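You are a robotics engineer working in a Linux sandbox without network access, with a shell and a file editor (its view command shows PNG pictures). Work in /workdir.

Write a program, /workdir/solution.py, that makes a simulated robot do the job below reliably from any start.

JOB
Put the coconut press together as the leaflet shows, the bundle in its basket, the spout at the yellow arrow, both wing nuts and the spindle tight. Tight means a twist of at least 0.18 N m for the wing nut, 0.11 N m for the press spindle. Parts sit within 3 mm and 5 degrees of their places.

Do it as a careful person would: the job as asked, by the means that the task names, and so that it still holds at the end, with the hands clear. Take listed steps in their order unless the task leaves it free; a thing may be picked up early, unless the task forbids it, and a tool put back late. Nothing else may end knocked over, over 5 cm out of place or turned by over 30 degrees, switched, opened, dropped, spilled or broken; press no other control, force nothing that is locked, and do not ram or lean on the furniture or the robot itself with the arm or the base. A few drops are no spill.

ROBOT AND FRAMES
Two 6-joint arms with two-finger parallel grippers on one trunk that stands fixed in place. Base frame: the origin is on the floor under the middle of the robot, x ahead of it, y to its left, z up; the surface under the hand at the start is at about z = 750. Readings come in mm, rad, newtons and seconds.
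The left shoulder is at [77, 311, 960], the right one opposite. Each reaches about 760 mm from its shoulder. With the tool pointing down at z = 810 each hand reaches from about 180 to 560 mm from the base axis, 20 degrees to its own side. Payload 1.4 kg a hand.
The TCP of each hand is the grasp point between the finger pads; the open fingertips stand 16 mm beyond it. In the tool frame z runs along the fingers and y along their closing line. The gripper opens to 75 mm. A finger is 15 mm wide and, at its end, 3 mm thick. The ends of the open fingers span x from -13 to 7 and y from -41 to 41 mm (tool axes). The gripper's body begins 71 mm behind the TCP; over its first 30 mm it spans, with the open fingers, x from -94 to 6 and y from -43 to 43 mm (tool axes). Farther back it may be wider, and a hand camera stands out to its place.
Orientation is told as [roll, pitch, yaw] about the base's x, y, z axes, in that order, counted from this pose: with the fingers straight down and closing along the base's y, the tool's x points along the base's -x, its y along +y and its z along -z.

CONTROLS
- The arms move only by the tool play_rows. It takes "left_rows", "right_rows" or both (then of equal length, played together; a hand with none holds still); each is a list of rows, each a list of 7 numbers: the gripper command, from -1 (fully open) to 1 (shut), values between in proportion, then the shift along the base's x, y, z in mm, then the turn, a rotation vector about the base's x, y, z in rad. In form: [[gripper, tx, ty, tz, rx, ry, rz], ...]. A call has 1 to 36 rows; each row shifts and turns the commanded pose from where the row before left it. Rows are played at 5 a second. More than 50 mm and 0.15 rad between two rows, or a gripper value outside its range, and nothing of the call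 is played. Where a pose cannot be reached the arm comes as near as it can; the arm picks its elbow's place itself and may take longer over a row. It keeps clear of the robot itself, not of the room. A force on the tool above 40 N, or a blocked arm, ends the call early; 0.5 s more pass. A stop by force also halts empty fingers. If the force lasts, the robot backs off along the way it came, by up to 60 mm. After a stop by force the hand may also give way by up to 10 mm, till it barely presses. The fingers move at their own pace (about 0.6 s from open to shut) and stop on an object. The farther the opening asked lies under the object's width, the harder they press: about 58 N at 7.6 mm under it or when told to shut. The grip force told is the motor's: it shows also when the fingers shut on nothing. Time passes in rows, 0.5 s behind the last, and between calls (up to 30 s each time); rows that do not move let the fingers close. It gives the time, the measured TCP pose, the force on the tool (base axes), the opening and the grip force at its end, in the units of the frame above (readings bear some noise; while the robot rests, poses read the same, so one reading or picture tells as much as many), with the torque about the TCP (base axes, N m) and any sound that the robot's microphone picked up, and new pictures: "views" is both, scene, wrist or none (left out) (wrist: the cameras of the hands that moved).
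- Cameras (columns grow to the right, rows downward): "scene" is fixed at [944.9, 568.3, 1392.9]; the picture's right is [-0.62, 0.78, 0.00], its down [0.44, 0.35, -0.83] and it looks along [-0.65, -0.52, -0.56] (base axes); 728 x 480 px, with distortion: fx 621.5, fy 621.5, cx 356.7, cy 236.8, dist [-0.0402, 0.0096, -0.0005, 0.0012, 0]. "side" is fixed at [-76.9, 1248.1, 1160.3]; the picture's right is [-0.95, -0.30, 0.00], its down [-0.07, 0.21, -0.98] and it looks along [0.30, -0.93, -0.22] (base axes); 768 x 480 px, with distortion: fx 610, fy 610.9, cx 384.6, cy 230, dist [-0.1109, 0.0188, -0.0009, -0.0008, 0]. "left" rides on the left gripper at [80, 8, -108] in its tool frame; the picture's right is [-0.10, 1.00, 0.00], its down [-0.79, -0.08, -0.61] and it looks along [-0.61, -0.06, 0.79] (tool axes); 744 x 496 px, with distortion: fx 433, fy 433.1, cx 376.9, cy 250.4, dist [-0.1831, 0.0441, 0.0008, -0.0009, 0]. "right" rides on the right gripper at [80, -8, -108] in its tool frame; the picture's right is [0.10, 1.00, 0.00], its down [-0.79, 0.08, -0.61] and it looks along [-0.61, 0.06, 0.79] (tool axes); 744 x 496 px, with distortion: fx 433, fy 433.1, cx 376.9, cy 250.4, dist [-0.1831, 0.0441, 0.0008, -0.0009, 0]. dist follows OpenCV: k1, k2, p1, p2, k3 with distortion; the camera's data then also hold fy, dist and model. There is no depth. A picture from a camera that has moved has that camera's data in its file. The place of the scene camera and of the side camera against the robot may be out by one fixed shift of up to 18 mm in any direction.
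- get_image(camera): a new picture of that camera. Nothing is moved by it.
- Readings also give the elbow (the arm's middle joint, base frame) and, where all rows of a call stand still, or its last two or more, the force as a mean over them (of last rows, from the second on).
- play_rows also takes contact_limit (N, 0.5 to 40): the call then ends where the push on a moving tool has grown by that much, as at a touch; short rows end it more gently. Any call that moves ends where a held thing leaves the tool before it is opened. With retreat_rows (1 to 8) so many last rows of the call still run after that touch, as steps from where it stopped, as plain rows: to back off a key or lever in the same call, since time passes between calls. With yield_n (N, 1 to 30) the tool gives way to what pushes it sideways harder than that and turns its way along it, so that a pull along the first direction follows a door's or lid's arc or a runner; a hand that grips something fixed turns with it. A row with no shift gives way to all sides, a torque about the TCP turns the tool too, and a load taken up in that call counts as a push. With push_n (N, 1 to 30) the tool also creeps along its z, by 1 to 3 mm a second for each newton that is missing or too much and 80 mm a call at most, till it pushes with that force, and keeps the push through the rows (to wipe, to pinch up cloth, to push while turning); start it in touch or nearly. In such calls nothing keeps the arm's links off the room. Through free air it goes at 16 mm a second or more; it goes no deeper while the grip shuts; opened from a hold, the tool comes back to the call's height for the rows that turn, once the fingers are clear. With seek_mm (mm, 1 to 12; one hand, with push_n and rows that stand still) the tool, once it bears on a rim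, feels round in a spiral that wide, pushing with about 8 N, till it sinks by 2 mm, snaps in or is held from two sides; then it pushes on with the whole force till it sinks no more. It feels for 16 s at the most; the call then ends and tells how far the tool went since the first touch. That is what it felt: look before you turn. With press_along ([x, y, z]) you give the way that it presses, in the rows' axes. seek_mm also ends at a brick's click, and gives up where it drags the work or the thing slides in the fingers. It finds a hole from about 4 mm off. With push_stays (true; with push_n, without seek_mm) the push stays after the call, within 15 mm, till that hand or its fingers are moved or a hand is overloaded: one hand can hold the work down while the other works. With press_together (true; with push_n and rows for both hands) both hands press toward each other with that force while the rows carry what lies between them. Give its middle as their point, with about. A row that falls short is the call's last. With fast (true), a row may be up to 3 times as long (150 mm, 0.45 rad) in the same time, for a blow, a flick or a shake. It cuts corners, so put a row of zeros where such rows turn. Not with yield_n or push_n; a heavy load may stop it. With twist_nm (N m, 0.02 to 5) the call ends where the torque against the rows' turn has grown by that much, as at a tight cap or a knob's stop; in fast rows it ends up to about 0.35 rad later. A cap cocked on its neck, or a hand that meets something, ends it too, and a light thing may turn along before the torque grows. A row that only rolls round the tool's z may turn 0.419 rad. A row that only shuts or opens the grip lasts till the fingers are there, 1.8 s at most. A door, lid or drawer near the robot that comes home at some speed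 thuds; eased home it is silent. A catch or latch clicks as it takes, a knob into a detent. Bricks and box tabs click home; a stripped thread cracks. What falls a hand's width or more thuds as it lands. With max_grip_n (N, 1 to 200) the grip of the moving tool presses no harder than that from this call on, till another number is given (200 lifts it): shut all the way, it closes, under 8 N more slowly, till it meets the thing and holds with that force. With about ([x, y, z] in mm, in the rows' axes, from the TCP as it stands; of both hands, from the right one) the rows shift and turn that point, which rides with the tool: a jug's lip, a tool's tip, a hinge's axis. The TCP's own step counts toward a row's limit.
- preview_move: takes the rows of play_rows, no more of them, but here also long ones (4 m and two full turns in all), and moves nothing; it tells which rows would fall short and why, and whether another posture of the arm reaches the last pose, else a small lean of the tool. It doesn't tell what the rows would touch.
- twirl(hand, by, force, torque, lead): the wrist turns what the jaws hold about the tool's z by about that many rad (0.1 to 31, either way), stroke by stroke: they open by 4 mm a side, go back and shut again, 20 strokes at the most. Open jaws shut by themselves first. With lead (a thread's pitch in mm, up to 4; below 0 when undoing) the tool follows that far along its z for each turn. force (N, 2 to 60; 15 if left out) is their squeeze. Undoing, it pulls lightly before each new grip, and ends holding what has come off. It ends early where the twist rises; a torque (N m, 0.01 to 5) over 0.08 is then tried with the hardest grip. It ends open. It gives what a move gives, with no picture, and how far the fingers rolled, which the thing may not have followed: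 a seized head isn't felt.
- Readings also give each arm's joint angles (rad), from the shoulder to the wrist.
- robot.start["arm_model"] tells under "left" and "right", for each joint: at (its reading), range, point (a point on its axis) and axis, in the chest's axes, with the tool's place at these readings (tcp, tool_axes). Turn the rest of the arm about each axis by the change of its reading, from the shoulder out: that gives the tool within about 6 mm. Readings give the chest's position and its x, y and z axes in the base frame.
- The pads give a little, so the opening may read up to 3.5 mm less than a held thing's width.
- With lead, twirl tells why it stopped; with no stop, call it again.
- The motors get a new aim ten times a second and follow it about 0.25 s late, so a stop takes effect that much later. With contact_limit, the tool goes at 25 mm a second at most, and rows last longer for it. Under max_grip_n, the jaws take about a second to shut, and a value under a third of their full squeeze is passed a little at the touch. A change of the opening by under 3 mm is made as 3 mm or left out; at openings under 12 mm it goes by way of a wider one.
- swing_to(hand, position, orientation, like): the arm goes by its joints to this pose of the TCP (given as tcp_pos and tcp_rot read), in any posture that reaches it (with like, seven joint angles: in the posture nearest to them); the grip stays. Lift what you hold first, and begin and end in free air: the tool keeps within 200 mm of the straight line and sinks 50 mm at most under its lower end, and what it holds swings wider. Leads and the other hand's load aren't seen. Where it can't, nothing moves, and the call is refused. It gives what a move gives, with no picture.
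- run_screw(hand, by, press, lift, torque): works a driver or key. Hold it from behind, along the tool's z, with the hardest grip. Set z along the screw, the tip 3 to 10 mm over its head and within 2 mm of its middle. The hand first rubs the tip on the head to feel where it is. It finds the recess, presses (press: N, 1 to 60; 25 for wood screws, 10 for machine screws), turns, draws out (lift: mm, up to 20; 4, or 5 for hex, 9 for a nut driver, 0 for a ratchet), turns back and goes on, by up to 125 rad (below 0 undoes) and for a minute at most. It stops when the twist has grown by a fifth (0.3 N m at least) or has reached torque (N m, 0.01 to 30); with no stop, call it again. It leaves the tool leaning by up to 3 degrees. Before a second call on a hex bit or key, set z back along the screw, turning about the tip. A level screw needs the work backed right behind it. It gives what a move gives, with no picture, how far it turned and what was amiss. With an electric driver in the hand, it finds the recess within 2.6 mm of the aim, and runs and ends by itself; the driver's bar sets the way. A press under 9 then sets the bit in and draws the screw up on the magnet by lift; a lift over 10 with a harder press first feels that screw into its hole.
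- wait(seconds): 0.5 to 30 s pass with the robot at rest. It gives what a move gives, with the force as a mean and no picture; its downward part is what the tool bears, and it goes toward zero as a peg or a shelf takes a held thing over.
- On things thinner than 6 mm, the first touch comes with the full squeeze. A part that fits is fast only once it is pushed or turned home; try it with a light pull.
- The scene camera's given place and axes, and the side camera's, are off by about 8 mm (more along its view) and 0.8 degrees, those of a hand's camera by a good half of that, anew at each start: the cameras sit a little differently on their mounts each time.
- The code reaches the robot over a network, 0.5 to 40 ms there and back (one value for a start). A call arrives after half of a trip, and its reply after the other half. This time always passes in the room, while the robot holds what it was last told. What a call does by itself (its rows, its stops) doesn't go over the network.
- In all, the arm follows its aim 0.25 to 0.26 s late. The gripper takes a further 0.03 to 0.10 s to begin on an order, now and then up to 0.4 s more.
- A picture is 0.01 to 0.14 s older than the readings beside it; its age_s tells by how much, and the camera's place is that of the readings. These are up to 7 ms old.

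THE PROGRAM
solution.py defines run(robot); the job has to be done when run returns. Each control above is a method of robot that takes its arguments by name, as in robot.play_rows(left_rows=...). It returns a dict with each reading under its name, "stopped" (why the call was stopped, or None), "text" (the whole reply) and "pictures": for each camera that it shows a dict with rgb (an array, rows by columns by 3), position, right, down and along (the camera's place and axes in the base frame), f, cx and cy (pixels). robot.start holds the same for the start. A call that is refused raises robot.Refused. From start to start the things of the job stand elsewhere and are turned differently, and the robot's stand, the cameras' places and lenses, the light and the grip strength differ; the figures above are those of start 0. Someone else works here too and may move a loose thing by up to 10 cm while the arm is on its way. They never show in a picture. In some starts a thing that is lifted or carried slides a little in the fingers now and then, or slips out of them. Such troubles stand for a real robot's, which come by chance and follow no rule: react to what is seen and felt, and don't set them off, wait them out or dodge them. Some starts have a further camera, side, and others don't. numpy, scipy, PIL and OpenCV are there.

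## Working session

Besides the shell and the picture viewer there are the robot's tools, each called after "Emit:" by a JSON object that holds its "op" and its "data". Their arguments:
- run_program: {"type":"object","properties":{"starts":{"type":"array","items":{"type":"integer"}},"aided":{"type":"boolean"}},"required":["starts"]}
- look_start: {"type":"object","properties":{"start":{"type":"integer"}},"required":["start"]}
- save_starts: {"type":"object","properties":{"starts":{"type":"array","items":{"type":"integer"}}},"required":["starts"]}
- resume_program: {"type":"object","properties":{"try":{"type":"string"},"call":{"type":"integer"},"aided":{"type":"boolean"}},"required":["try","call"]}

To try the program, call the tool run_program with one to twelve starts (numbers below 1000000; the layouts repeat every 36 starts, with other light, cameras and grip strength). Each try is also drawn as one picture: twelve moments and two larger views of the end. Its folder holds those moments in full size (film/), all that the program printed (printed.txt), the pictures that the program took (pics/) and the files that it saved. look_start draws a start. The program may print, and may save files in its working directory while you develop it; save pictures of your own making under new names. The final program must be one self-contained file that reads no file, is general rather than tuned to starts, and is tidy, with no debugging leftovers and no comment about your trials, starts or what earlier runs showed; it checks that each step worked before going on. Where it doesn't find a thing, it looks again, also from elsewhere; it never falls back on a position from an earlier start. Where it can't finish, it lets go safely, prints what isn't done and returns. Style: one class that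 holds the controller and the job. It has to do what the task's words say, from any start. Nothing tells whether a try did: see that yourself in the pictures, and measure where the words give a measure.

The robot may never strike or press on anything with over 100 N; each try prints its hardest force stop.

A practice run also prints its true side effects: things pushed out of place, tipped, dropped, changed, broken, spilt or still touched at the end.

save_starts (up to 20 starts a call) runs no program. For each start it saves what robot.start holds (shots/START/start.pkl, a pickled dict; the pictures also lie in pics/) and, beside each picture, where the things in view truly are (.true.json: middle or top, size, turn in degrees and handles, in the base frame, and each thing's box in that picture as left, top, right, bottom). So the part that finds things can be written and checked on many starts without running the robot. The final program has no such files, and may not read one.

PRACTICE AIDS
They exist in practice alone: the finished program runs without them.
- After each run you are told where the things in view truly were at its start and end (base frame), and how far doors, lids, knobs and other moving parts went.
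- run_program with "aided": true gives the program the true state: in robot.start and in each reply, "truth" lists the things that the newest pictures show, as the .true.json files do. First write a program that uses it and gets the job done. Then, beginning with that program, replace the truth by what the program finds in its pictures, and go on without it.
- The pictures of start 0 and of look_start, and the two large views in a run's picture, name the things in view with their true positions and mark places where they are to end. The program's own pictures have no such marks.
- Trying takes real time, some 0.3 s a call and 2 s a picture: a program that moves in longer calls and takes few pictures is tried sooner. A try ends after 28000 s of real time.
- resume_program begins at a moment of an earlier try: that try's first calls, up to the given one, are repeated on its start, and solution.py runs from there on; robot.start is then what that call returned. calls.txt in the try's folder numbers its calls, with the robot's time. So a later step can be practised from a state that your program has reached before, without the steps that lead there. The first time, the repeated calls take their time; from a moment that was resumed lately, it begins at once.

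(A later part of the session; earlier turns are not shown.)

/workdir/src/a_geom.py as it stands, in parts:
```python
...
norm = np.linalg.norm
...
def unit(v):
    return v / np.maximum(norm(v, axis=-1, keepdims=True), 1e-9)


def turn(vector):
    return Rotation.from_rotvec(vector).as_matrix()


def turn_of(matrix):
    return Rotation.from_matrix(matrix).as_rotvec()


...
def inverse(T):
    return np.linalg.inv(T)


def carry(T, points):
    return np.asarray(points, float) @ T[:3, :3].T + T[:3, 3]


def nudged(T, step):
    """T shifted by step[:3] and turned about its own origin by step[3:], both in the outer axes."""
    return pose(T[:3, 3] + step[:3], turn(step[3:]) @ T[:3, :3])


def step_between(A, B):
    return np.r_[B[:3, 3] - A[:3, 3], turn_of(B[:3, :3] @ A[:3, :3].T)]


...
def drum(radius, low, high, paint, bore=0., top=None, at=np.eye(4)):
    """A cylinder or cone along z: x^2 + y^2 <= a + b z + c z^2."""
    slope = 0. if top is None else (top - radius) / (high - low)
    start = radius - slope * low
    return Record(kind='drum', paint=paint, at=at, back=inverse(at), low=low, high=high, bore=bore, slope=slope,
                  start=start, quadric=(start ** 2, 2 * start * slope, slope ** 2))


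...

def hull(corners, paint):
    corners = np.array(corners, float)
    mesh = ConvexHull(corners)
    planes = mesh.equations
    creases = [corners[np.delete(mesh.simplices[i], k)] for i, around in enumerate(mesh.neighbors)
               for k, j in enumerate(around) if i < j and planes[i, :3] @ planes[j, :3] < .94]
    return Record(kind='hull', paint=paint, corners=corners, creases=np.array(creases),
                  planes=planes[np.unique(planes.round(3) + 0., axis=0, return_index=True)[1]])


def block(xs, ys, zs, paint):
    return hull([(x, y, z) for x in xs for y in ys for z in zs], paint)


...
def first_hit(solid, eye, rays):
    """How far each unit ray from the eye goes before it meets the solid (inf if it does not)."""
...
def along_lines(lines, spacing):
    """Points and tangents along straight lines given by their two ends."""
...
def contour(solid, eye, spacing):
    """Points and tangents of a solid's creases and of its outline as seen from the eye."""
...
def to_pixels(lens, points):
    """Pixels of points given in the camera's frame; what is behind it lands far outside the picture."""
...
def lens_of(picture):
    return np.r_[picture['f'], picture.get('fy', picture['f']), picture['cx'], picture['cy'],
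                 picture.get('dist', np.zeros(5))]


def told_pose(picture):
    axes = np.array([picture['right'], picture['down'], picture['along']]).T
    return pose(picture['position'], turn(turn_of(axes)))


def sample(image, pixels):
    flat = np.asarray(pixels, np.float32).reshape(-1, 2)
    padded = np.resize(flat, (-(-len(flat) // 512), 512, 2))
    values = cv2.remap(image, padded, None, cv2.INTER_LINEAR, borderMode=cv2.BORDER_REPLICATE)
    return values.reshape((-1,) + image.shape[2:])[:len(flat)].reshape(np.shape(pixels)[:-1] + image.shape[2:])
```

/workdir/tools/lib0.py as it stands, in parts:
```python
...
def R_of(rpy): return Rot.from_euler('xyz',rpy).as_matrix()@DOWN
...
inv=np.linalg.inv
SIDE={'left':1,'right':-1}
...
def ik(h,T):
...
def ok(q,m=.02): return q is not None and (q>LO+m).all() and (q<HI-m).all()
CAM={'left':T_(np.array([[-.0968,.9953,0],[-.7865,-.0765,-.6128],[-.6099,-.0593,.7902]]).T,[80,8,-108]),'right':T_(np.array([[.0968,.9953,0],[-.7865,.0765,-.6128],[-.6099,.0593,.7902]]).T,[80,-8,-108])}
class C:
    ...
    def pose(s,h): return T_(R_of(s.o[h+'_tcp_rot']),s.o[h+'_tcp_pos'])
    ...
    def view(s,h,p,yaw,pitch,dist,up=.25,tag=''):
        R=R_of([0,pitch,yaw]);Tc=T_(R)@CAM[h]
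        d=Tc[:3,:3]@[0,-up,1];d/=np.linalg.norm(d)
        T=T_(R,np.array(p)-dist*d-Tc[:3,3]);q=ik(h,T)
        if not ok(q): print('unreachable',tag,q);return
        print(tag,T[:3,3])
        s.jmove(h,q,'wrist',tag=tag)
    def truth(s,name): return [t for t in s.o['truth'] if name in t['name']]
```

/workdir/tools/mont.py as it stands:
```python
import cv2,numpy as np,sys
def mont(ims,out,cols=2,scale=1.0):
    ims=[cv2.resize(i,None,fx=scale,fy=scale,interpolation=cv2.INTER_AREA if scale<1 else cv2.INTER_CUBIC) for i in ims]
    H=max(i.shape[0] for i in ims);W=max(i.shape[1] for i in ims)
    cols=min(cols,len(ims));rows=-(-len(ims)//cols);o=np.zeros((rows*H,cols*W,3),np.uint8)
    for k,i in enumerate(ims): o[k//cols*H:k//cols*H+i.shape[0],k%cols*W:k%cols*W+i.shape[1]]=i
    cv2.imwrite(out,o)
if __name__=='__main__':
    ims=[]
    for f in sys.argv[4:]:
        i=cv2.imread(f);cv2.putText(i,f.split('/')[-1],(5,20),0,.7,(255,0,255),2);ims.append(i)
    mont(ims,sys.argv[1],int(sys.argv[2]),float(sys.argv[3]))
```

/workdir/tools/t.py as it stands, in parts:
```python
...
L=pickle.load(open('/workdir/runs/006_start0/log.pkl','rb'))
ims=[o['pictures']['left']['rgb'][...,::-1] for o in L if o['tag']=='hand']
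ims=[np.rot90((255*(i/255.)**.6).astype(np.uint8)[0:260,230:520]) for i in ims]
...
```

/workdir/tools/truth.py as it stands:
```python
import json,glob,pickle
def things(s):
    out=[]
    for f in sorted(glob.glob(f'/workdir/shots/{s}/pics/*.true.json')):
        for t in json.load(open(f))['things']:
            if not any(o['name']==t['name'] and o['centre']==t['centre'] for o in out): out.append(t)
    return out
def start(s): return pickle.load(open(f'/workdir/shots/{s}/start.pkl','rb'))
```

View /workdir/tmp/a.png

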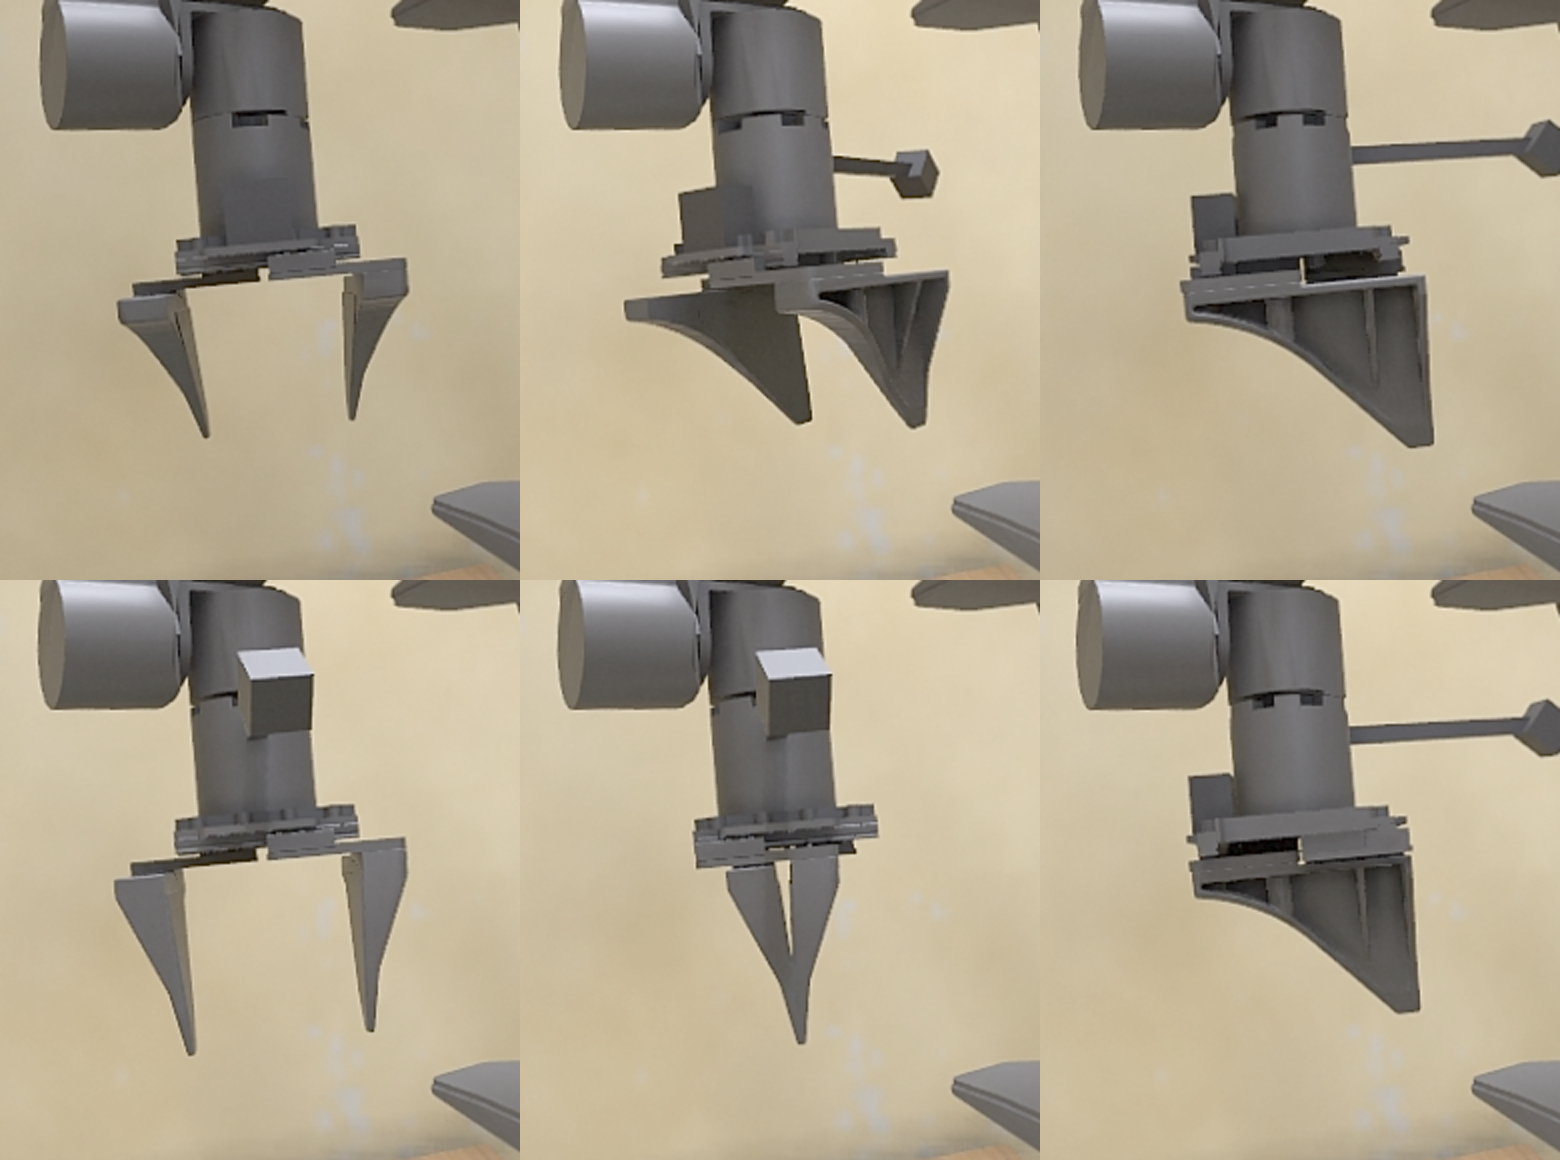

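```bash
cd /workdir; cat > src/b_edges.py <<'E'

# ---------------------------------------------------------------- matching edges in pictures

def ramp(value, low, high):
    return np.clip((value - low) / (high - low), 0, 1)


def paint_share(paint, rgb):
    """How much (0 to 1) the colours look like a paint."""
    r, g, b = np.moveaxis(np.log(rgb + 8), -1, 0)
    if paint == 'green':
        return ramp(g - r, .03, .22)
    if paint == 'brass':
        return ramp(g - b - 1.3 * np.abs(r - g), .15, .42)
    if paint == 'red':
        return ramp(r - g - 1.2 * np.abs(g - b), .12, .45)
    if paint == 'black':
        return ramp(-np.maximum(r, g), -5., -4.55) * ramp(-np.abs(r - g), -.36, -.22)
    if paint == 'pale':
        return ramp(-np.abs(r - g), -.24, -.14) * ramp(g, 4.2, 4.7)
    return np.ones(r.shape)


def prepare(picture):
    """A picture with its lens and its colour gradients."""
    rgb = cv2.GaussianBlur(np.asarray(picture['rgb'], np.float32), (0, 0), .7)
    return Record(rgb=rgb, lens=lens_of(picture), told=told_pose(picture), size=np.array(rgb.shape[1::-1]),
                  dx=cv2.Sobel(rgb, -1, 1, 0, scale=1 / 8), dy=cv2.Sobel(rgb, -1, 0, 1, scale=1 / 8))


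def in_picture(view, pixels, margin=3):
    return ((pixels > margin) & (pixels < view.size - 1 - margin)).all(-1)


def project_edges(view, camera, T, points, tangents):
    """Pixels and normals of edge points, and how far they move along these per step of their pose T."""
    world = carry(T, points)
    local = carry(inverse(camera), world)
    pixels = to_pixels(view.lens, local)
    rates = (to_pixels(view.lens, local[:, None] + .05 * camera[:3, :3]) - pixels[:, None]) / .05
    heading = np.einsum('ni,nij->nj', tangents @ T[:3, :3].T, rates)
    normals = unit(heading[:, ::-1] * [1, -1])
    pull = np.einsum('nij,nj->ni', rates, normals)
    return Record(world=world, pixels=pixels, normals=normals, length=norm(heading, axis=1),
                  rates=np.hstack([pull, np.cross(world - T[:3, 3], pull)]))


def subset(record, chosen):
    return Record(**{name: value[chosen] for name, value in vars(record).items()})


def edge_candidates(view, edges, reach):
    """For each edge point, the offsets along its normal at which the picture has a fitting edge, and their worth."""
    steps = np.arange(-reach - 2, reach + 3)
    spots = edges.pixels[:, None] + steps[:, None] * edges.normals[:, None]
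    aside = 1.5 * edges.normals[:, None, ::-1] * [1, -1]
    dx, dy = ((sample(d, spots) + sample(d, spots + aside) + sample(d, spots - aside)) / 3 for d in (view.dx, view.dy))
    nx, ny = edges.normals.T[:, :, None, None]
    rgb = sample(view.rgb, spots)
    size, skew = (norm(d - .55 * d.mean(-1, keepdims=True), axis=-1) for d in (dx * nx + dy * ny, dx * ny - dy * nx))
    clean = np.maximum(size - skew, 0)
    worth = clean ** 2 / (clean ** 2 + (1.2 + rgb.mean(-1) / 70) ** 2)
    for paint in set(edges.paint) - {'steel'}:
        rows = edges.paint == paint
        share = paint_share(paint, rgb[rows])
        inside, outside = (np.maximum(np.roll(share, 2 * k, 1), np.roll(share, 3 * k, 1)) for k in (1, -1))
        worth[rows] *= (.15 + .85 * inside) * (1 - .7 * np.minimum(outside, np.roll(share, -3, 1)))
    left, middle, right = size[:, 1:-3], size[:, 2:-2], size[:, 3:-1]
    worth = worth[:, 2:-2] * ((middle > left) & (middle >= right))
    worth *= np.minimum(1, 1.6 * middle / (cv2.dilate(size, np.ones((1, 9)))[:, 2:-2] + 1e-6))
    offsets = steps[2:-2] + np.clip((right - left) / np.maximum(4 * middle - 2 * left - 2 * right, 1e-6), -.5, .5)
    best = np.argsort(-worth, axis=1)[:, :3 + reach // 6]
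    return np.take_along_axis(offsets, best, 1), np.take_along_axis(worth, best, 1)


DICE = np.random.default_rng(0).normal(size=(1200, 7)) * (np.arange(1200) > 0)[:, None]


def match_edges(view, edges, spread, mean=np.zeros(6), reach=None):
    """The step of a pose (a priori mean, with covariance spread) that lays its edges on those of the picture.

    A seventh unknown lets outlines look a little fatter or thinner than they are."""
    values, vectors = np.linalg.eigh(spread)
    root = vectors * np.sqrt(np.maximum(values, 1e-12))
    rates = np.hstack([edges.rates @ root, .2 * edges.outline[:, None]])
    shift = edges.rates @ mean
    blur = np.percentile(norm(rates, axis=1), 80)
    start = np.r_[np.linalg.solve(root, -mean), 0][None]
    wide = reach is None
    offsets, worth = edge_candidates(view, edges, int(np.clip(3 * blur + 3, 4, 60)) if wide else reach)
    offsets = offsets - shift[:, None]
    weight = edges.weight * min(1, 60 / edges.weight.sum())

    def nearest(guesses, width):
        miss = offsets - (guesses @ rates.T)[..., None]
        vote = worth * np.exp(-.5 * np.minimum((miss / width) ** 2, 50))
        pick = vote.argmax(-1)[..., None]
        return np.take_along_axis(miss, pick, -1)[..., 0], np.take_along_axis(vote, pick, -1)[..., 0]

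    width = max(1.5, .22 * blur) if wide else 1.5
    if wide and blur > .8:
        grid = np.arange(-64, 65)
        table = (worth[..., None] * np.exp(-.5 * ((offsets[..., None] - grid) / width) ** 2)).max(1)
        cells = np.clip(np.round(1.2 * DICE @ rates.T), -64, 64).astype(int) + 64
        merit = table[np.arange(len(table)), cells] @ weight - .5 * (DICE ** 2).sum(1)
        start = np.vstack([start, 1.2 * DICE[np.argsort(-merit)[:14]]])
    guesses = start
    for width in np.r_[width, np.geomspace(width, .8, 9)]:
        miss, vote = nearest(guesses, width)
        pull = vote * weight / (.55 * width) ** 2
        normal = np.swapaxes(pull[..., None] * rates, 1, 2) @ rates + np.eye(7)
        guesses = guesses + np.linalg.solve(normal, ((pull * miss) @ rates - guesses)[..., None])[..., 0]
    miss, vote = nearest(guesses, 1.)
    best = np.argmax(vote @ weight - .25 * (guesses ** 2).sum(1))
    step = mean + root @ guesses[best, :6]
    full = np.hstack([edges.rates, rates[:, 6:]])
    pull = vote[best] * weight / .45 ** 2
    normal = full.T @ (pull[:, None] * full)
    vector = full.T @ (pull * (miss[best] + full @ np.r_[step, guesses[best, 6]]))
    fat = normal[:6, 6] / (normal[6, 6] + 1)
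    return Record(step=step, match=vote[best] @ weight / weight.sum(), votes=vote[best], misses=miss[best],
                  surprise=norm(guesses[best]), information=normal[:6, :6] - np.outer(fat, normal[6, :6]),
                  vector=vector[:6] - fat * vector[6])

E
cat > tools/env.py <<'E'
import glob,pickle,sys,time
for _f in sorted(glob.glob('/workdir/src/[a-z]_*.py')): exec(compile(open(_f).read(),_f,'exec'))
np.set_printoptions(precision=2,suppress=True,linewidth=200)
from mont import mont
import truth
def bgr(v): return np.ascontiguousarray(np.clip(v.rgb,0,255).astype(np.uint8)[...,::-1])
def draw(img,e,votes=None,k=1):
    for i,p in enumerate(e.pixels):
        v=1 if votes is None else votes[i]
        cv2.circle(img,tuple((((p+.5)*k-.5)*16).astype(int)),12,(255*(1-v),255*v,255*(1-v)),-1,cv2.LINE_AA,4)
    return img
E
cd tools; cat > fing.py <<'E'
from env import *
from lib0 import CAM,SIDE
from scipy.optimize import least_squares
OZ=np.array([14.5,8,0,-10,-16,-22,-35,-48,-55,-62.]);BZ=np.array([15,10,0,-10,-20,-30,-38.])
g0=np.r_[7.,[2.8,4,5.3,6.8,8.2,11,17,22.5,25,25.5],[-4,-8.5,-17,-26,-35,-46,-56],[.3,.3,.4,.6,1,1.5,2],16.]
def model(g,w):
    o=np.stack([g[0]+0*OZ,g[1:11],OZ],1);b=np.stack([g[11:18],g[18:25],BZ],1)
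    segs=[(o[i+1],o[i]) for i in range(len(o)-1)]+[(b[i],b[i+1]) for i in range(len(b)-1)]+[((5.3,2.2,g[25]),(5.3,.6,g[25]))]
    P=[];D=[]
    for s in (1,-1):
        for a,c in segs:
            a=(np.array(a)+[0,w/2,0])*[1,s,1];c=(np.array(c)+[0,w/2,0])*[1,s,1]
            for u in (np.arange(5)+.5)/5: P.append(a+u*(c-a));D.append(unit(c-a)*-s)
    return np.array(P),np.array(D)
data={}
for s in range(36):
    d=truth.start(s)
    for h in SIDE: data[s,h]=[(d['pictures'][h],d[h+'_grip_width'])]
for s in (0,1,11):
    for o in pickle.load(open(f'/workdir/runs/005_start{s}/log.pkl','rb')):
        if o['tag'].startswith('grip'):
            h=o['tag'][5:]
            if o[h+'_grip_width']>5: data[s,h].append((o['pictures'][h],o[h+'_grip_width']))
M0={h:pose(CAM[h][:3,3],turn(turn_of(CAM[h][:3,:3]))) for h in SIDE}
mount={k:np.zeros(6) for k in data};g=g0.copy()
sig=np.r_[[2.8]*3,[.005]*3]
def edges_of(v,M,g,w):
    P,D=model(g,w);T=pose(M[:3,3])
    e=project_edges(v,M,T,P-M[:3,3],D);n=len(P)
    e.paint=np.array(['black']*n);e.outline=np.ones(n);e.weight=np.ones(n);e.i=np.arange(n)
    return subset(e,in_picture(v,e.pixels)&(e.pixels[:,1]<425))
for it in range(4):
    obs=[];ms=[]
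    for k,l in data.items():
        for j,(p,w) in enumerate(l):
            v=prepare(p)
            if it<2 and j==0:
                r=match_edges(v,edges_of(v,M0[k[1]],g,w),np.diag(sig**2));mount[k]=-r.step
                r=match_edges(v,edges_of(v,nudged(M0[k[1]],mount[k]),g,w),np.diag(sig**2),mount[k],6);mount[k]-=r.step
            e=edges_of(v,nudged(M0[k[1]],mount[k]),g,w)
            off,wo=edge_candidates(v,e,5 if it<2 else 3);b=wo.argmax(1);i=np.arange(len(b));ok=wo[i,b]>.5
            ms.append(ok.mean())
            obs.append((k,v.lens,w,e.i[ok],(e.pixels+off[i,b][:,None]*e.normals)[ok],e.normals[ok]))
    keys=list(data);n=len(g)
    for gn in range(5):
        H=np.zeros((n+6*len(keys),)*2);b=np.zeros(len(H));R=[];cache={}
        for k,lens,w,i,px,nr in obs:
            if w not in cache: cache[w]=[model(g+d,w)[0] for d in np.vstack([np.zeros(n),np.eye(n)*.01])]
            f=lambda P,m:((to_pixels(lens,carry(inverse(nudged(M0[k[1]],m)),P[i]))-px)*nr).sum(1)
            r=f(cache[w][0],mount[k]);J=np.array([(f(P,mount[k])-r)/.01 for P in cache[w][1:]]+[(f(cache[w][0],mount[k]+d*1e-4)-r)/1e-4 for d in np.eye(6)]).T
            W=1/(1+(r/.7)**2)/.5**2;ix=np.r_[:n,n+6*keys.index(k)+np.arange(6)];H[np.ix_(ix,ix)]+=J.T@(W[:,None]*J);b[ix]-=J.T@(W*r);R.append(r)
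        pr=np.r_[np.ones(n)/4,np.tile(1/sig**2,len(keys))];x=np.r_[g-g0,np.concatenate([mount[k] for k in keys])]
        d=np.linalg.solve(H+np.diag(pr),b-pr*x);g+=d[:n]
        for j,k in enumerate(keys): mount[k]=mount[k]+d[n+6*j:n+6*j+6]
    R=np.concatenate(R);A=np.array(list(mount.values()))*[1,1,1,1e3,1e3,1e3]
    print(it,np.median(abs(R)),np.mean(ms),np.min(ms),A.mean(0),A.std(0),abs(A).max(0))
print(g[0],g[1:11],g[11:18],g[18:25],g[25]);print(np.sort(norm(A[:,:3],axis=1))[::6])
for s in (0,1,11): print(mount[s,'left']*[1,1,1,1e3,1e3,1e3],mount[s,'right']*[1,1,1,1e3,1e3,1e3])
C=np.linalg.inv(H+np.diag(pr));print(np.sqrt(np.diag(C))[n:n+6],np.sqrt(np.diag(C))[-6:])
pickle.dump(mount,open('mount.pkl','wb'))
E
time python3 fing.py
```

```text
0 0.10093494164886299 0.8810361793205022 0.4934210526315789 [-0.94  -0.242 -0.72  -1.143  0.944 -0.636] [3.592 2.506 4.532 4.497 4.489 4.363] [10.375  6.965  9.6   11.203 14.325 10.129]
1 0.09942555423326416 0.8866123701668958 0.4935064935064935 [-1.    -0.231 -0.458 -1.098  1.098 -0.56 ] [3.59  2.524 4.527 4.488 4.461 4.212] [10.299  7.108  9.318 11.06  14.381  9.613]
2 0.08936309645955533 0.8693089466834966 0.49673202614379086 [-0.948 -0.225 -0.378 -1.085  0.689 -0.526] [3.587 2.537 4.533 4.407 4.497 4.183] [10.371  7.246  9.247 10.748 14.016  9.108]
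3 0.08902008588701335 0.8693553670588416 0.5 [-0.947 -0.224 -0.318 -1.076  0.791 -0.522] [3.586 2.539 4.534 4.399 4.501 4.178] [10.361  7.26   9.187 10.768 14.121  9.029]
5.820943644018131 [ 2.297  3.673  5.068  6.762  8.524 11.171 16.605 22.    24.853 24.939] [ -3.392  -8.583 -17.908 -26.789 -36.043 -45.069 -52.97 ] [-0.008 -0.162 -0.035  0.516  1.183  1.779  2.423] 14.520506239827373
[0.641 2.278 3.052 3.685 4.207 4.988 5.841 6.226 6.78  8.444 9.295 9.77 ]
[-3.55  -4.906  6.56  -3.1    4.386 -1.997] [-2.066  0.024 -1.224 -4.296  8.248  0.014]
[-3.475  0.302  2.332 -1.891 -4.158 -8.825] [-7.878 -0.433  2.944 -3.943  1.44  -4.551]
[ 1.224 -1.399 -3.296 -3.431 -0.87   0.583] [-1.459  4.266  3.399  2.268 -4.459  0.203]
[0.194 0.09  0.091 0.    0.001 0.001] [0.205 0.277 0.132 0.001 0.001 0.002]
real	0m13.426s
user	0m16.251s
sys	0m0.642s
```

```bash
cd /workdir; cat >> src/b_edges.py <<'E'

def shape(solids, **more):
    """Solids that make one rigid thing, with a ball that bounds them."""
    points = np.vstack([contour(solid, np.array([700., 800., 900.]), 4)[0] for solid in solids])
    middle = (points.min(0) + points.max(0)) / 2
    return Record(solids=solids, middle=middle, radius=norm(points - middle, axis=1).max() + 3, **more)


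def cast(bodies, eye, rays):
    """Range and paint of what each ray meets first among the bodies, which are pairs of a pose and a shape."""
    ranges, paints = np.full(len(rays), np.inf), np.full(len(rays), '', 'U8')
    for T, body in bodies:
        toward = carry(T, body.middle) - eye
        rows = np.flatnonzero(toward @ toward - (rays @ toward) ** 2 < body.radius ** 2)
        if len(rows):
            local_eye, local_rays = carry(inverse(T), eye), rays[rows] @ T[:3, :3]
            for solid in body.solids:
                t = first_hit(solid, local_eye, local_rays)
                nearer = t < ranges[rows]
                ranges[rows[nearer]], paints[rows[nearer]] = t[nearer], solid.paint
    return ranges, paints


def visible_edges(view, camera, T, body, others=(), most=400):
    """The edge points of a body that the camera should see; the normals of outline points point outward."""
    eye = camera[:3, 3]
    scale = norm(carry(T, body.middle) - eye) / view.lens[0]
    pieces = [contour(solid, carry(inverse(T), eye), max(3.5 * scale, 1.2)) for solid in body.solids]
    points, tangents = (np.concatenate(part) for part in zip(*pieces))
    edges = project_edges(view, camera, T, points, tangents)
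    edges.paint = np.repeat([solid.paint for solid in body.solids], [len(piece[0]) for piece in pieces])
    share = np.cumsum(np.minimum(edges.length * scale, 1))
    edges = subset(edges, in_picture(view, edges.pixels) & (np.diff(np.floor(share), prepend=-1) > 0))
    away = norm(edges.world - eye, axis=1)
    aside = edges.rates[:, :3] / np.maximum(norm(edges.rates[:, :3], axis=1, keepdims=True) ** 2, 1e-9)
    rays = unit(np.vstack([edges.world + k * aside for k in (0, 1, -1)]) - eye)
    ranges, paints = (a.reshape(3, -1) for a in cast([(T, body), *others], eye, rays))
    behind = ranges - away
    side = np.where(behind[1] >= behind[2], 1., -1.)
    edges.normals, edges.rates = edges.normals * side[:, None], edges.rates * side[:, None]
    edges.outline = (behind[1:].max(0) > 4 + 6 * scale) * 1.
    distinct = np.where(side > 0, paints[1], paints[2]) != edges.paint
    edges.paint = np.where(distinct, edges.paint, 'steel')
    edges.weight = np.where(distinct, 1., np.where(edges.outline > 0, .7, getattr(body, 'creases', .5)))
    seen = np.flatnonzero((behind[0] > -.6) & (behind[1:].min(0) > -4 - 6 * scale) & (edges.weight > 0))
    return subset(edges, seen[np.unique(np.linspace(0, len(seen) - 1, min(most, len(seen))).astype(int))])

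E
cat > src/c_hand.py <<'E'

# ---------------------------------------------------------------- the hand

FINGER_FRONT = [(6.6, 24.94, -61.4), (6.6, 24.85, -54.4), (6.6, 8.52, -15.4), (6.6, 6.76, -9.4), (6.6, 5.07, .6),
                (6.6, 3.67, 8.6), (6.6, 2.3, 15.1)]
FINGER_BACK = [(-2.6, 0, 15.6), (-7.8, -.15, 10.6), (-17.1, 0, .6), (-44.3, 1.8, -29.4), (-52.2, 2.4, -37.4)]
FINGER_END = [(6.1, 2.2, 15.1), (6.1, .6, 15.1)]
FINGER_CUTS = [(16, -3, 2.8), (-15, -31.5, 8.6), (-38, -53, 18.4), (-54, -94, 25.3), (-71, -94, 25.3)]  # z, back, thick


def finger(side):
    cuts = [[(x, side * y, z) for x in (7, back) for y in (0, thick)] for z, back, thick in FINGER_CUTS]
    return shape([hull(a + b, 'black') for a, b in zip(cuts, cuts[1:])])


FINGERS = {side: finger(side) for side in (1, -1)}
PALM = shape([block((-94, 7), (-44, 44), (-90, -62), 'black'), block((-92, -60), (-17, 17), (-114, -90), 'black'),
              drum(30, -200, -90, 'black', at=pose([-44, 0, 0]))])


def hand_bodies(tool, opening):
    return [(tool, PALM)] + [(tool @ pose([0, side * opening / 2, 0]), FINGERS[side]) for side in (1, -1)]


def finger_edges(view, mount, opening):
    """The outlines of a hand's fingers in its own camera, with their rates for a step of the camera's mount."""
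    lines = np.array([pair for chain in (FINGER_FRONT, FINGER_BACK, FINGER_END) for pair in zip(chain, chain[1:])])
    points, tangents = along_lines(lines + [0, opening / 2, 0], 1.5)
    points, tangents = np.vstack([points, points * [1, -1, 1]]), np.vstack([-tangents, tangents * [1, -1, 1]])
    edges = project_edges(view, mount, pose(mount[:3, 3]), points - mount[:3, 3], tangents)
    edges.rates = -edges.rates
    edges.paint, edges.outline, edges.weight = np.full(len(points), 'black'), np.ones(len(points)), np.ones(len(points))
    return subset(edges, in_picture(view, edges.pixels) & (edges.pixels[:, 1] < .85 * view.size[1]))

E
cd tools; cat > basefit.py <<'E'
from env import *
from lib0 import CAM,SIDE
import lib0
mount=pickle.load(open('mount.pkl','rb'))
M0={h:pose(CAM[h][:3,3],turn(turn_of(CAM[h][:3,:3]))) for h in SIDE}
def mnt(s,h): return nudged(M0[h],mount[s,h]+[.8,0,.6,0,0,0])
G0=dict(a=105,b=75,t=12,rx=86,rr=5,rh=161,px=48.5,pr=3.5,ph=19,pt=22,ay=-72,by=-60,ax=11,bev=.6)
def base(g):
    g=Record(**g);v=g.bev
    S=[block((-g.a,g.a),(-g.b,g.b),(v,g.t),'green'),hull([(x,y,z) for x,y in((0,g.ay),(g.ax,g.by),(-g.ax,g.by)) for z in(g.t-1,g.t+.2)],'brass')]
    for s in (1,-1):
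        S+=[drum(g.rr,g.t-2,g.rh-1,'steel',at=pose([s*g.rx,0,0])),drum(g.rr,g.rh-1,g.rh,'steel',top=g.rr-1,at=pose([s*g.rx,0,0]))]
        for u in (1,-1): S+=[drum(g.pr,g.t,g.ph,'steel',at=pose([s*g.px,u*g.px,0])),drum(g.pr,g.ph,g.pt,'steel',top=.5,at=pose([s*g.px,u*g.px,0]))]
    return shape(S,creases=.1)
def cam_rates(e,T,cam):
    e.rates=-np.hstack([e.rates[:,:3],np.cross(e.world-cam[:3,3],e.rates[:,:3])]);return e
def shape_rates(make,g,v,cam,T,e):
    """normal displacement of the edge points for each shape parameter"""
    from scipy.spatial import cKDTree
    eye=carry(inverse(T),cam[:3,3]);J=[]
    def pts(g):
        P,D=(np.concatenate(p) for p in zip(*[contour(s,eye,.5) for s in make(g).solids]));return carry(T,P),D@T[:3,:3].T
    def off(g):
        P,D=pts(g);i=cKDTree(P).query(e.world)[1];d=P[i]-e.world;d-=D[i]*(d*D[i]).sum(1)[:,None];return (d*e.rates[:,:3]).sum(1)
    o=off(g)
    return np.array([(off({**g,k:g[k]+.3})-o)/.3 for k in g]).T
if __name__=='__main__':
  V=[]
  for s in (0,1,11):
    L=pickle.load(open(f'/workdir/runs/005_start{s}/log.pkl','rb'));t=[t for t in L[0]['truth'] if 'base' in t['name']][0]
    T=pose([*t['centre'][:2],750],turn(Z*np.radians(t['yaw'])))
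    for i,o in enumerate(L):
        if o['tag'].startswith('base'):
            h=o['tag'][5:];v=Record(pic=o['pictures'][h],s=s,h=h,T=T,M=mnt(s,h))
            v.tool=pose(o[h+'_tcp_pos'],lib0.R_of(o[h+'_tcp_rot']));v.cam=v.tool@v.M;v.q=lib0.ik(h,v.tool);v.qc=lib0.ik(h,o['cmd'][h]);v.qp=lib0.ik(h,L[i-1]['cmd'][h]);v.qj=np.delete(o[h+'_joint angles'],2);v.told=told_pose(v.pic);V.append(v)
  g=dict(G0)
  for it in range(4):
    B=base(g);H=np.eye(len(g))/4;b=np.zeros(len(g));t0=time.time()
    for v in V:
        w=prepare(v.pic)
        for rep in range(3):
            hb=hand_bodies(v.cam@inverse(v.M),75);e=visible_edges(w,v.cam,v.T,B,hb)
            if rep==2: Js=shape_rates(base,g,w,v.cam,v.T,e) if it else None
            e=cam_rates(e,v.T,v.cam)
            r=match_edges(w,e,np.diag(np.r_[[5.]*3,[.04]*3]**2),reach=None if it<2 and rep==0 else 4);v.cam=nudged(v.cam,r.step)
        v.r=r;v.e=e
        if it and r.match>.45:
            W=r.votes*e.weight*.5;J=np.hstack([Js,e.rates]);N=J.T@(W[:,None]*J);y=J.T@(W*r.misses);n=len(g)
            K=N[:n,n:]@np.linalg.inv(N[n:,n:]);H+=N[:n,:n]-K@N[n:,:n];b+=y[:n]-K@y[n:]
    fix=np.array([k=='a' for k in g])*1e6
    d=np.linalg.solve(H+np.diag(fix),b)*1.5;g={k:round(g[k]+x,2) for k,x in zip(g,d)}
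    print(it,time.time()-t0,np.sort([v.r.match for v in V])[::9],{k:float(x) for k,x in g.items()})
  mont([draw(cv2.resize(bgr(prepare(v.pic)),None,fx=2,fy=2),v.e,v.r.votes,2)[:560,400:1200] for v in (V[0],V[4],V[61],V[80])],'../tmp/a.png')
  for v in V: del v.pic
  pickle.dump(V,open('V.pkl','wb'))
E
time python3 basefit.py
```

```text
0 5.145162105560303 [0.501 0.583 0.601 0.616 0.632 0.641 0.649 0.66  0.675 0.683 0.693 0.708] {'a': 105.0, 'b': 75.0, 't': 12.0, 'rx': 86.0, 'rr': 5.0, 'rh': 161.0, 'px': 48.5, 'pr': 3.5, 'ph': 19.0, 'pt': 22.0, 'ay': -72.0, 'by': -60.0, 'ax': 11.0, 'bev': 0.6}
1 12.574895143508911 [0.557 0.589 0.604 0.618 0.633 0.643 0.654 0.669 0.675 0.682 0.697 0.716] {'a': 105.0, 'b': 74.98, 't': 12.78, 'rx': 85.7, 'rr': 4.9, 'rh': 160.45, 'px': 47.81, 'pr': 3.05, 'ph': 19.35, 'pt': 21.21, 'ay': -74.2, 'by': -62.23, 'ax': 13.12, 'bev': 3.61}
2 9.761775016784668 [0.614 0.635 0.659 0.682 0.696 0.704 0.715 0.727 0.732 0.747 0.764 0.779] {'a': 105.0, 'b': 74.98, 't': 13.88, 'rx': 85.66, 'rr': 4.85, 'rh': 161.26, 'px': 47.1, 'pr': 2.74, 'ph': 20.21, 'pt': 21.13, 'ay': -73.84, 'by': -61.95, 'ax': 12.62, 'bev': 5.35}
3 9.801226377487183 [0.622 0.648 0.668 0.694 0.711 0.724 0.737 0.752 0.768 0.779 0.795 0.814] {'a': 105.0, 'b': 74.97, 't': 14.91, 'rx': 85.66, 'rr': 4.84, 'rh': 162.36, 'px': 46.78, 'pr': 2.81, 'ph': 21.57, 'pt': 21.13, 'ay': -73.86, 'by': -61.98, 'ax': 12.72, 'bev': 6.58}
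real	0m37.892s
user	0m53.845s
sys	0m0.195s
```

View /workdir/tmp/a.png

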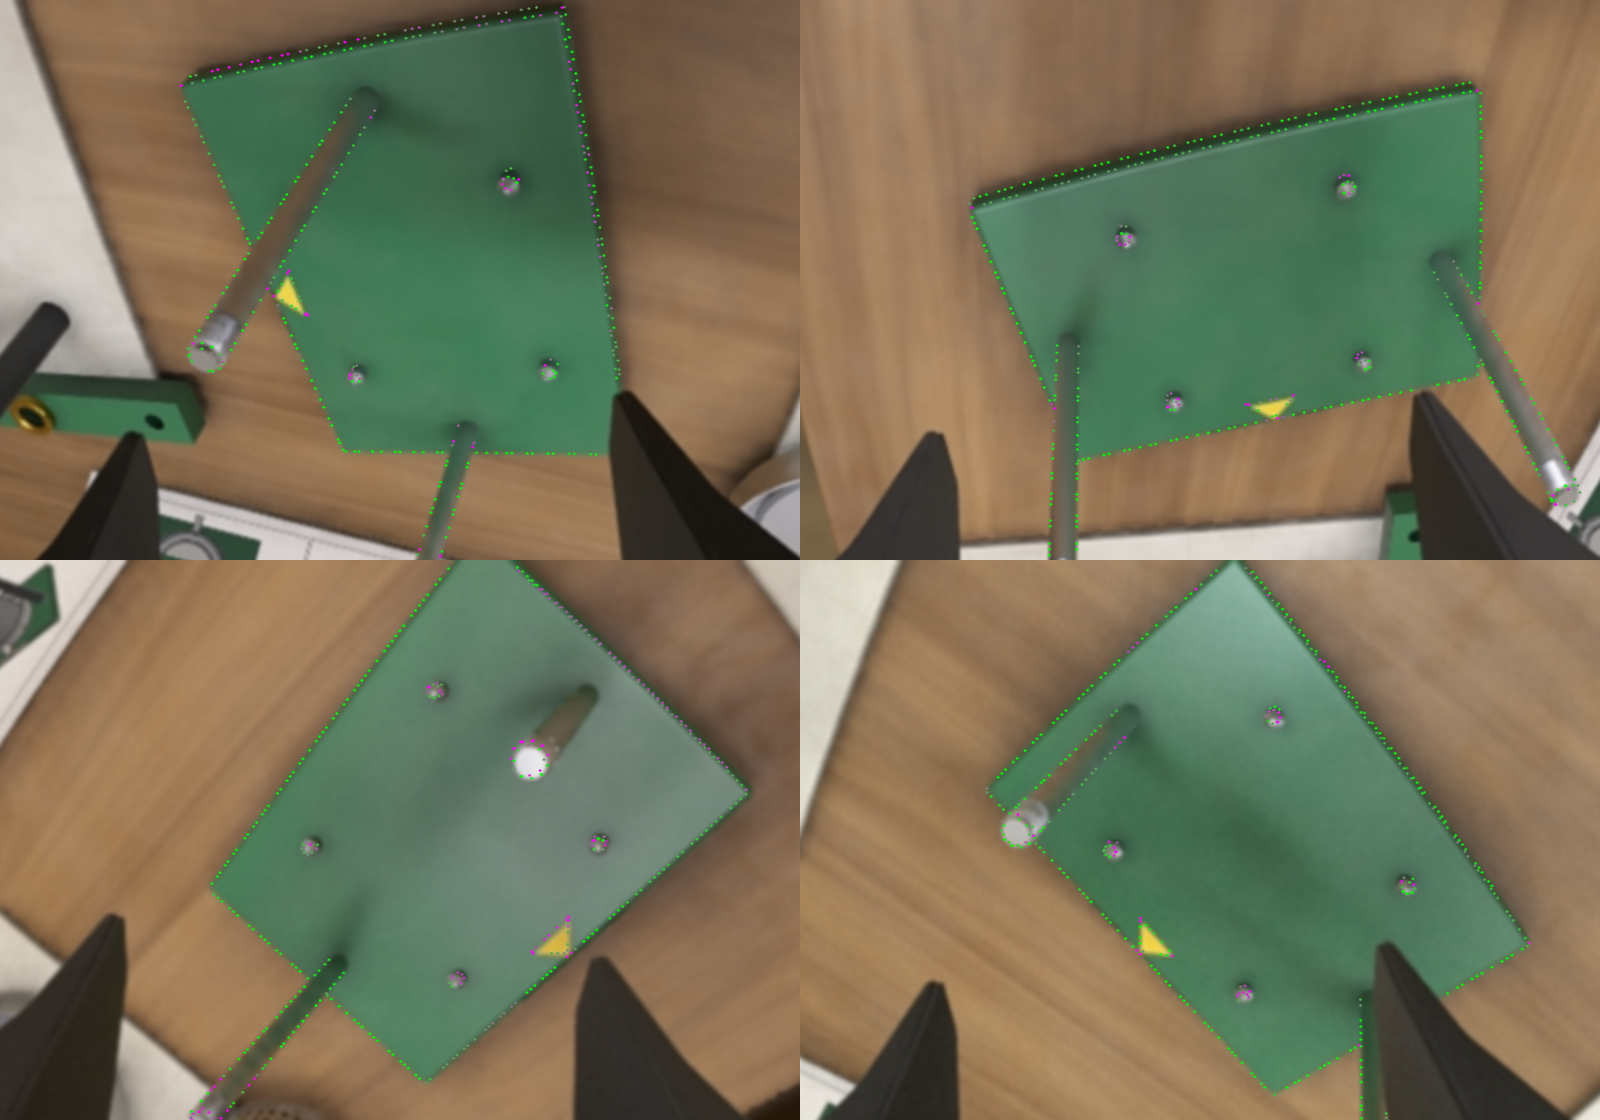

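```bash
cd /workdir; python3 - <<'E'
import re
f='src/a_geom.py';s=open(f).read()
s=s.replace("def hull(corners, paint):","def hull(corners, paint, rounding=0.):").replace("corners=corners, creases=np.array(creases),","corners=corners, creases=np.array(creases), rounding=rounding,")
s=s.replace("def block(xs, ys, zs, paint):","def block(xs, ys, zs, paint, rounding=0.):").replace("for z in zs], paint)","for z in zs], paint, rounding)")
open(f,'w').write(s)
f='src/b_edges.py';s=open(f).read()
s=s.replace("""    edges.paint = np.repeat([solid.paint for solid in body.solids], [len(piece[0]) for piece in pieces])
""","""    counts = [len(piece[0]) for piece in pieces]
    edges.paint = np.repeat([solid.paint for solid in body.solids], counts)
    edges.rounding = np.repeat([getattr(solid, 'rounding', 0.) for solid in body.solids], counts)
""")
s=s.replace("""    distinct = np.where""","""    inset = edges.outline * edges.rounding * (np.abs(unit(aside) @ T[:3, :3]).sum(1) - 1)
    edges.pixels = edges.pixels - (inset * norm(edges.rates[:, :3], axis=1))[:, None] * edges.normals
    distinct = np.where""")
open(f,'w').write(s)
f='tools/basefit.py';s=open(f).read()
s=re.sub(r"G0=.*","G0=dict(a=105,b=75,t=14,rx=85.3,rr=5,rh=161,px=46.7,pr=3,ph=20,ay=-74,by=-62,ax=12.5,bev=4)",s)
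s=s.replace("(v,g.t),'green')","(v,g.t),'green',float(sys.argv[1]) if len(sys.argv)>1 else 2.)").replace("g.pt","g.ph+2.5").replace("k=='a'","k in('a','t')").replace("creases=.1","creases=0")
open(f,'w').write(s)
E
cd tools; python3 basefit.py 1.2 | tail -1;  python3 basefit.py 2 | tail -1; cat > t.py <<'E'
from env import *
import lib0
np.set_printoptions(precision=1,suppress=True,linewidth=200)
V=pickle.load(open('V.pkl','rb'))
for v in V[:18]+V[54:66]:
    t=v.cam@inverse(v.M);q=lib0.ik(v.h,t)
    print(v.s,v.h[0],np.round(v.q,2),step_between(v.tool,t)*[1,1,1,1e3,1e3,1e3],(q-v.q)*1000 if q is not None else None,np.sqrt(np.diag(np.linalg.inv(v.r.information)))[:3])
E
python3 t.py
```

```text
3 10.086280345916748 [0.63  0.667 0.691 0.716 0.731 0.744 0.761 0.77  0.777 0.795 0.811 0.824] {'a': 105.0, 'b': 75.01, 't': 14.0, 'rx': 85.36, 'rr': 4.87, 'rh': 161.0, 'px': 46.19, 'pr': 3.36, 'ph': 20.05, 'ay': -73.61, 'by': -61.83, 'ax': 12.51, 'bev': 5.12}
3 10.02790379524231 [0.633 0.668 0.693 0.715 0.726 0.743 0.753 0.766 0.777 0.792 0.806 0.818] {'a': 105.0, 'b': 75.02, 't': 14.0, 'rx': 85.3, 'rr': 4.86, 'rh': 160.59, 'px': 46.21, 'pr': 3.31, 'ph': 19.61, 'ay': -73.37, 'by': -61.86, 'ax': 12.25, 'bev': 4.61}
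0 l [ 0.8 -0.1  2.   0.9  1.5  0.9] [ 0.2  6.3 -2.8 17.3 29.4 35. ] [-17.2   8.1  -3.9  28.3   0.4  19.3] [0.4 0.5 0.5]
0 l [ 0.2  0.   1.8  1.2  1.1 -1.1] [-1.9  1.9  1.2  8.9 42.2 34.1] [ -5.   23.  -29.5  36.4   3.8  31.7] [1.1 0.8 0.8]
0 l [ 1.1 -0.3  2.   1.1  1.9 -0.2] [ 0.3  7.4 -1.2 19.4 16.1 36. ] [-20.5   7.3  -4.5  27.5  -1.2  17.4] [0.6 0.8 1.1]
0 l [ 0.5 -0.3  2.1  0.9  1.4  0. ] [-2.1  3.  -1.6  6.3 34.5 36.1] [-11.   13.1  -8.4  24.1   1.1  27.2] [0.5 0.7 0.9]
0 l [ 0.6  0.1  1.6  1.3  1.5 -0.8] [-2.   6.  -1.2 14.6 26.4 42.3] [-14.1  10.8  -8.3  24.9   1.8  28.4] [0.7 0.5 0.6]
0 l [ 0.3  0.2  1.6  1.2  1.1 -0.3] [-1.4  2.7  0.8 16.  38.4 34. ] [ -8.2  18.5 -22.6  34.2   4.1  28. ] [0.6 0.5 0.6]
0 l [0.6 0.3 1.6 1.1 1.3 0.6] [ 0.7  4.7 -1.7 23.6 33.8 38.4] [-11.3  16.9 -18.   35.1   6.9  27.2] [0.2 0.3 0.4]
0 l [ 0.6  0.2  1.5  1.3  1.4 -0.6] [-1.2  5.2 -1.1 20.9 26.  41.4] [-12.3  14.4 -11.2  25.6   5.   29.1] [0.6 0.7 0.5]
0 l [0.7 0.5 1.1 1.4 1.5 1.4] [ 3.   5.3 -3.4 24.  22.7 42.1] [-12.5  17.7 -15.6  28.3   7.3  29.2] [0.4 0.4 0.4]
0 l [ 0.7  0.6  1.1  1.4  1.6 -1.6] [-0.1  7.3 -2.3 20.8 16.9 42.5] [-11.3  17.3 -17.3  28.3   4.6  31.3] [0.3 0.3 0.3]
0 l [ 0.6  0.6  1.1  1.4  1.5 -0.1] [-1.   3.1 -0.8 18.9 20.3 39.1] [ -7.   18.2 -20.6  28.4   5.6  32.1] [0.5 0.4 0.4]
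0 l [ 0.9  0.5  1.2  1.5  1.8 -1.3] [ 0.4  7.7 -2.1 17.9  6.  40.7] [-12.9   7.8   0.9  15.4   5.2  28.9] [0.4 0.3 0.3]
0 l [ 0.6  0.3  1.4  1.4  1.5 -1.4] [-1.2  6.1 -1.9 18.8 20.9 38.4] [-11.1  14.1 -10.2  23.3   3.8  27.3] [0.5 0.4 0.4]
0 l [0.8 0.  1.8 1.1 1.6 1.8] [ 2.5  6.7 -4.3 17.  22.6 38.7] [-16.6   8.3   0.6  20.7   1.1  22.7] [0.4 0.3 0.5]
0 l [ 1.   0.5  1.3  1.3  1.9 -0.7] [-0.2  7.5 -3.4 11.9  3.8 40.9] [-11.6   2.9  11.4   8.8   5.3  31.1] [0.4 0.3 0.3]
0 l [0.5 0.5 1.3 1.4 1.4 0.9] [ 1.8  2.1 -0.4 24.3 20.9 39.8] [ -6.   22.5 -29.4  32.8   9.3  34.6] [0.3 0.4 0.5]
0 l [0.3 0.5 1.1 1.5 1.1 1.6] [ 3.   1.4 -0.8 18.7 44.3 30.7] [ -3.1  35.  -54.5  51.3   6.9  31.7] [0.6 0.5 0.5]
0 l [1.1 0.4 1.4 1.4 2.1 0.3] [ 0.5  6.2 -3.  15.  -3.5 37.4] [-9.4  3.  12.7 11.5  8.7 32.2] [0.5 0.5 0.6]
1 r [ 0.8  0.5  1.2  1.4  1.7 -1.3] [  1.9   1.8  -0.2 -26.  -23.6  26.1] [ 13.7   6.5  -0.1  -4.8  34.6 -13.4] [0.3 0.4 0.3]
1 r [ 0.6  0.2  1.5  1.4  1.5 -0.8] [  2.1   0.2  -0.  -27.5 -23.4  32.2] [ 17.4   2.7  -1.3  -2.6  35.1 -17. ] [0.4 0.4 0.6]
1 r [0.8 0.2 1.6 1.2 1.5 0.4] [  1.7  -2.6  -1.9 -26.8 -26.4  25.7] [ 11.1  -0.7   4.8  -4.3  35.1 -19.9] [0.4 0.5 0.4]
1 r [ 1.5 -0.1  2.   1.3  2.2 -0.1] [  1.9  -0.8  -0.7 -18.6 -37.8  27.3] [ 18.3   0.4  21.3 -10.2  38.8  -9.3] [0.9 0.7 0.7]
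1 r [1.4 0.1 1.7 1.4 2.1 0.8] [  0.5  -0.   -2.1 -18.9 -37.1  32.2] [ 23.1   4.1  16.2 -10.7  39.8  -7.8] [0.7 1.2 0.8]
1 r [0.9 0.2 1.5 1.4 1.8 0.2] [  1.2  -0.5  -0.7 -24.3 -26.8  30.7] [ 16.9  -0.7   8.8  -8.1  34.8 -17. ] [0.5 0.5 0.4]
1 r [0.9 0.3 1.4 1.3 1.7 1.9] [ -1.1  -0.5  -2.6 -28.5 -23.9  33.3] [ 15.9   3.5   2.2  -2.1  35.2 -20.4] [0.4 0.2 0.4]
1 r [ 0.8  0.   1.7  1.1  1.7 -1.5] [  0.3   2.4  -0.3 -29.8 -23.2  26.9] [ 19.8   2.7   6.4  -7.5  33.  -19.4] [0.5 0.5 0.6]
1 r [0.7 0.2 1.5 1.2 1.5 1.6] [ -1.1  -0.3  -2.9 -30.3 -25.6  27. ] [ 16.9   1.7   0.8  -1.6  37.1 -17.3] [0.3 0.4 0.3]
1 r [0.6 0.4 1.3 1.3 1.4 1.5] [  0.    0.3  -3.  -31.8 -22.1  28.6] [ 15.2  11.  -14.3   7.2  36.4 -19. ] [0.5 0.5 0.5]
1 r [1.3 0.  1.8 1.2 2.  1.9] [  0.5  -2.2  -4.1 -29.5 -34.5  25.3] [ 16.7   5.4  13.6  -6.2  39.9 -14.6] [0.7 0.8 0.8]
1 r [0.7 0.1 1.5 1.4 1.5 0.7] [  0.8  -1.8  -2.1 -28.4 -26.   31.4] [ 16.5   0.2   2.2  -3.7  35.8 -20.4] [0.6 0.6 0.5]
```

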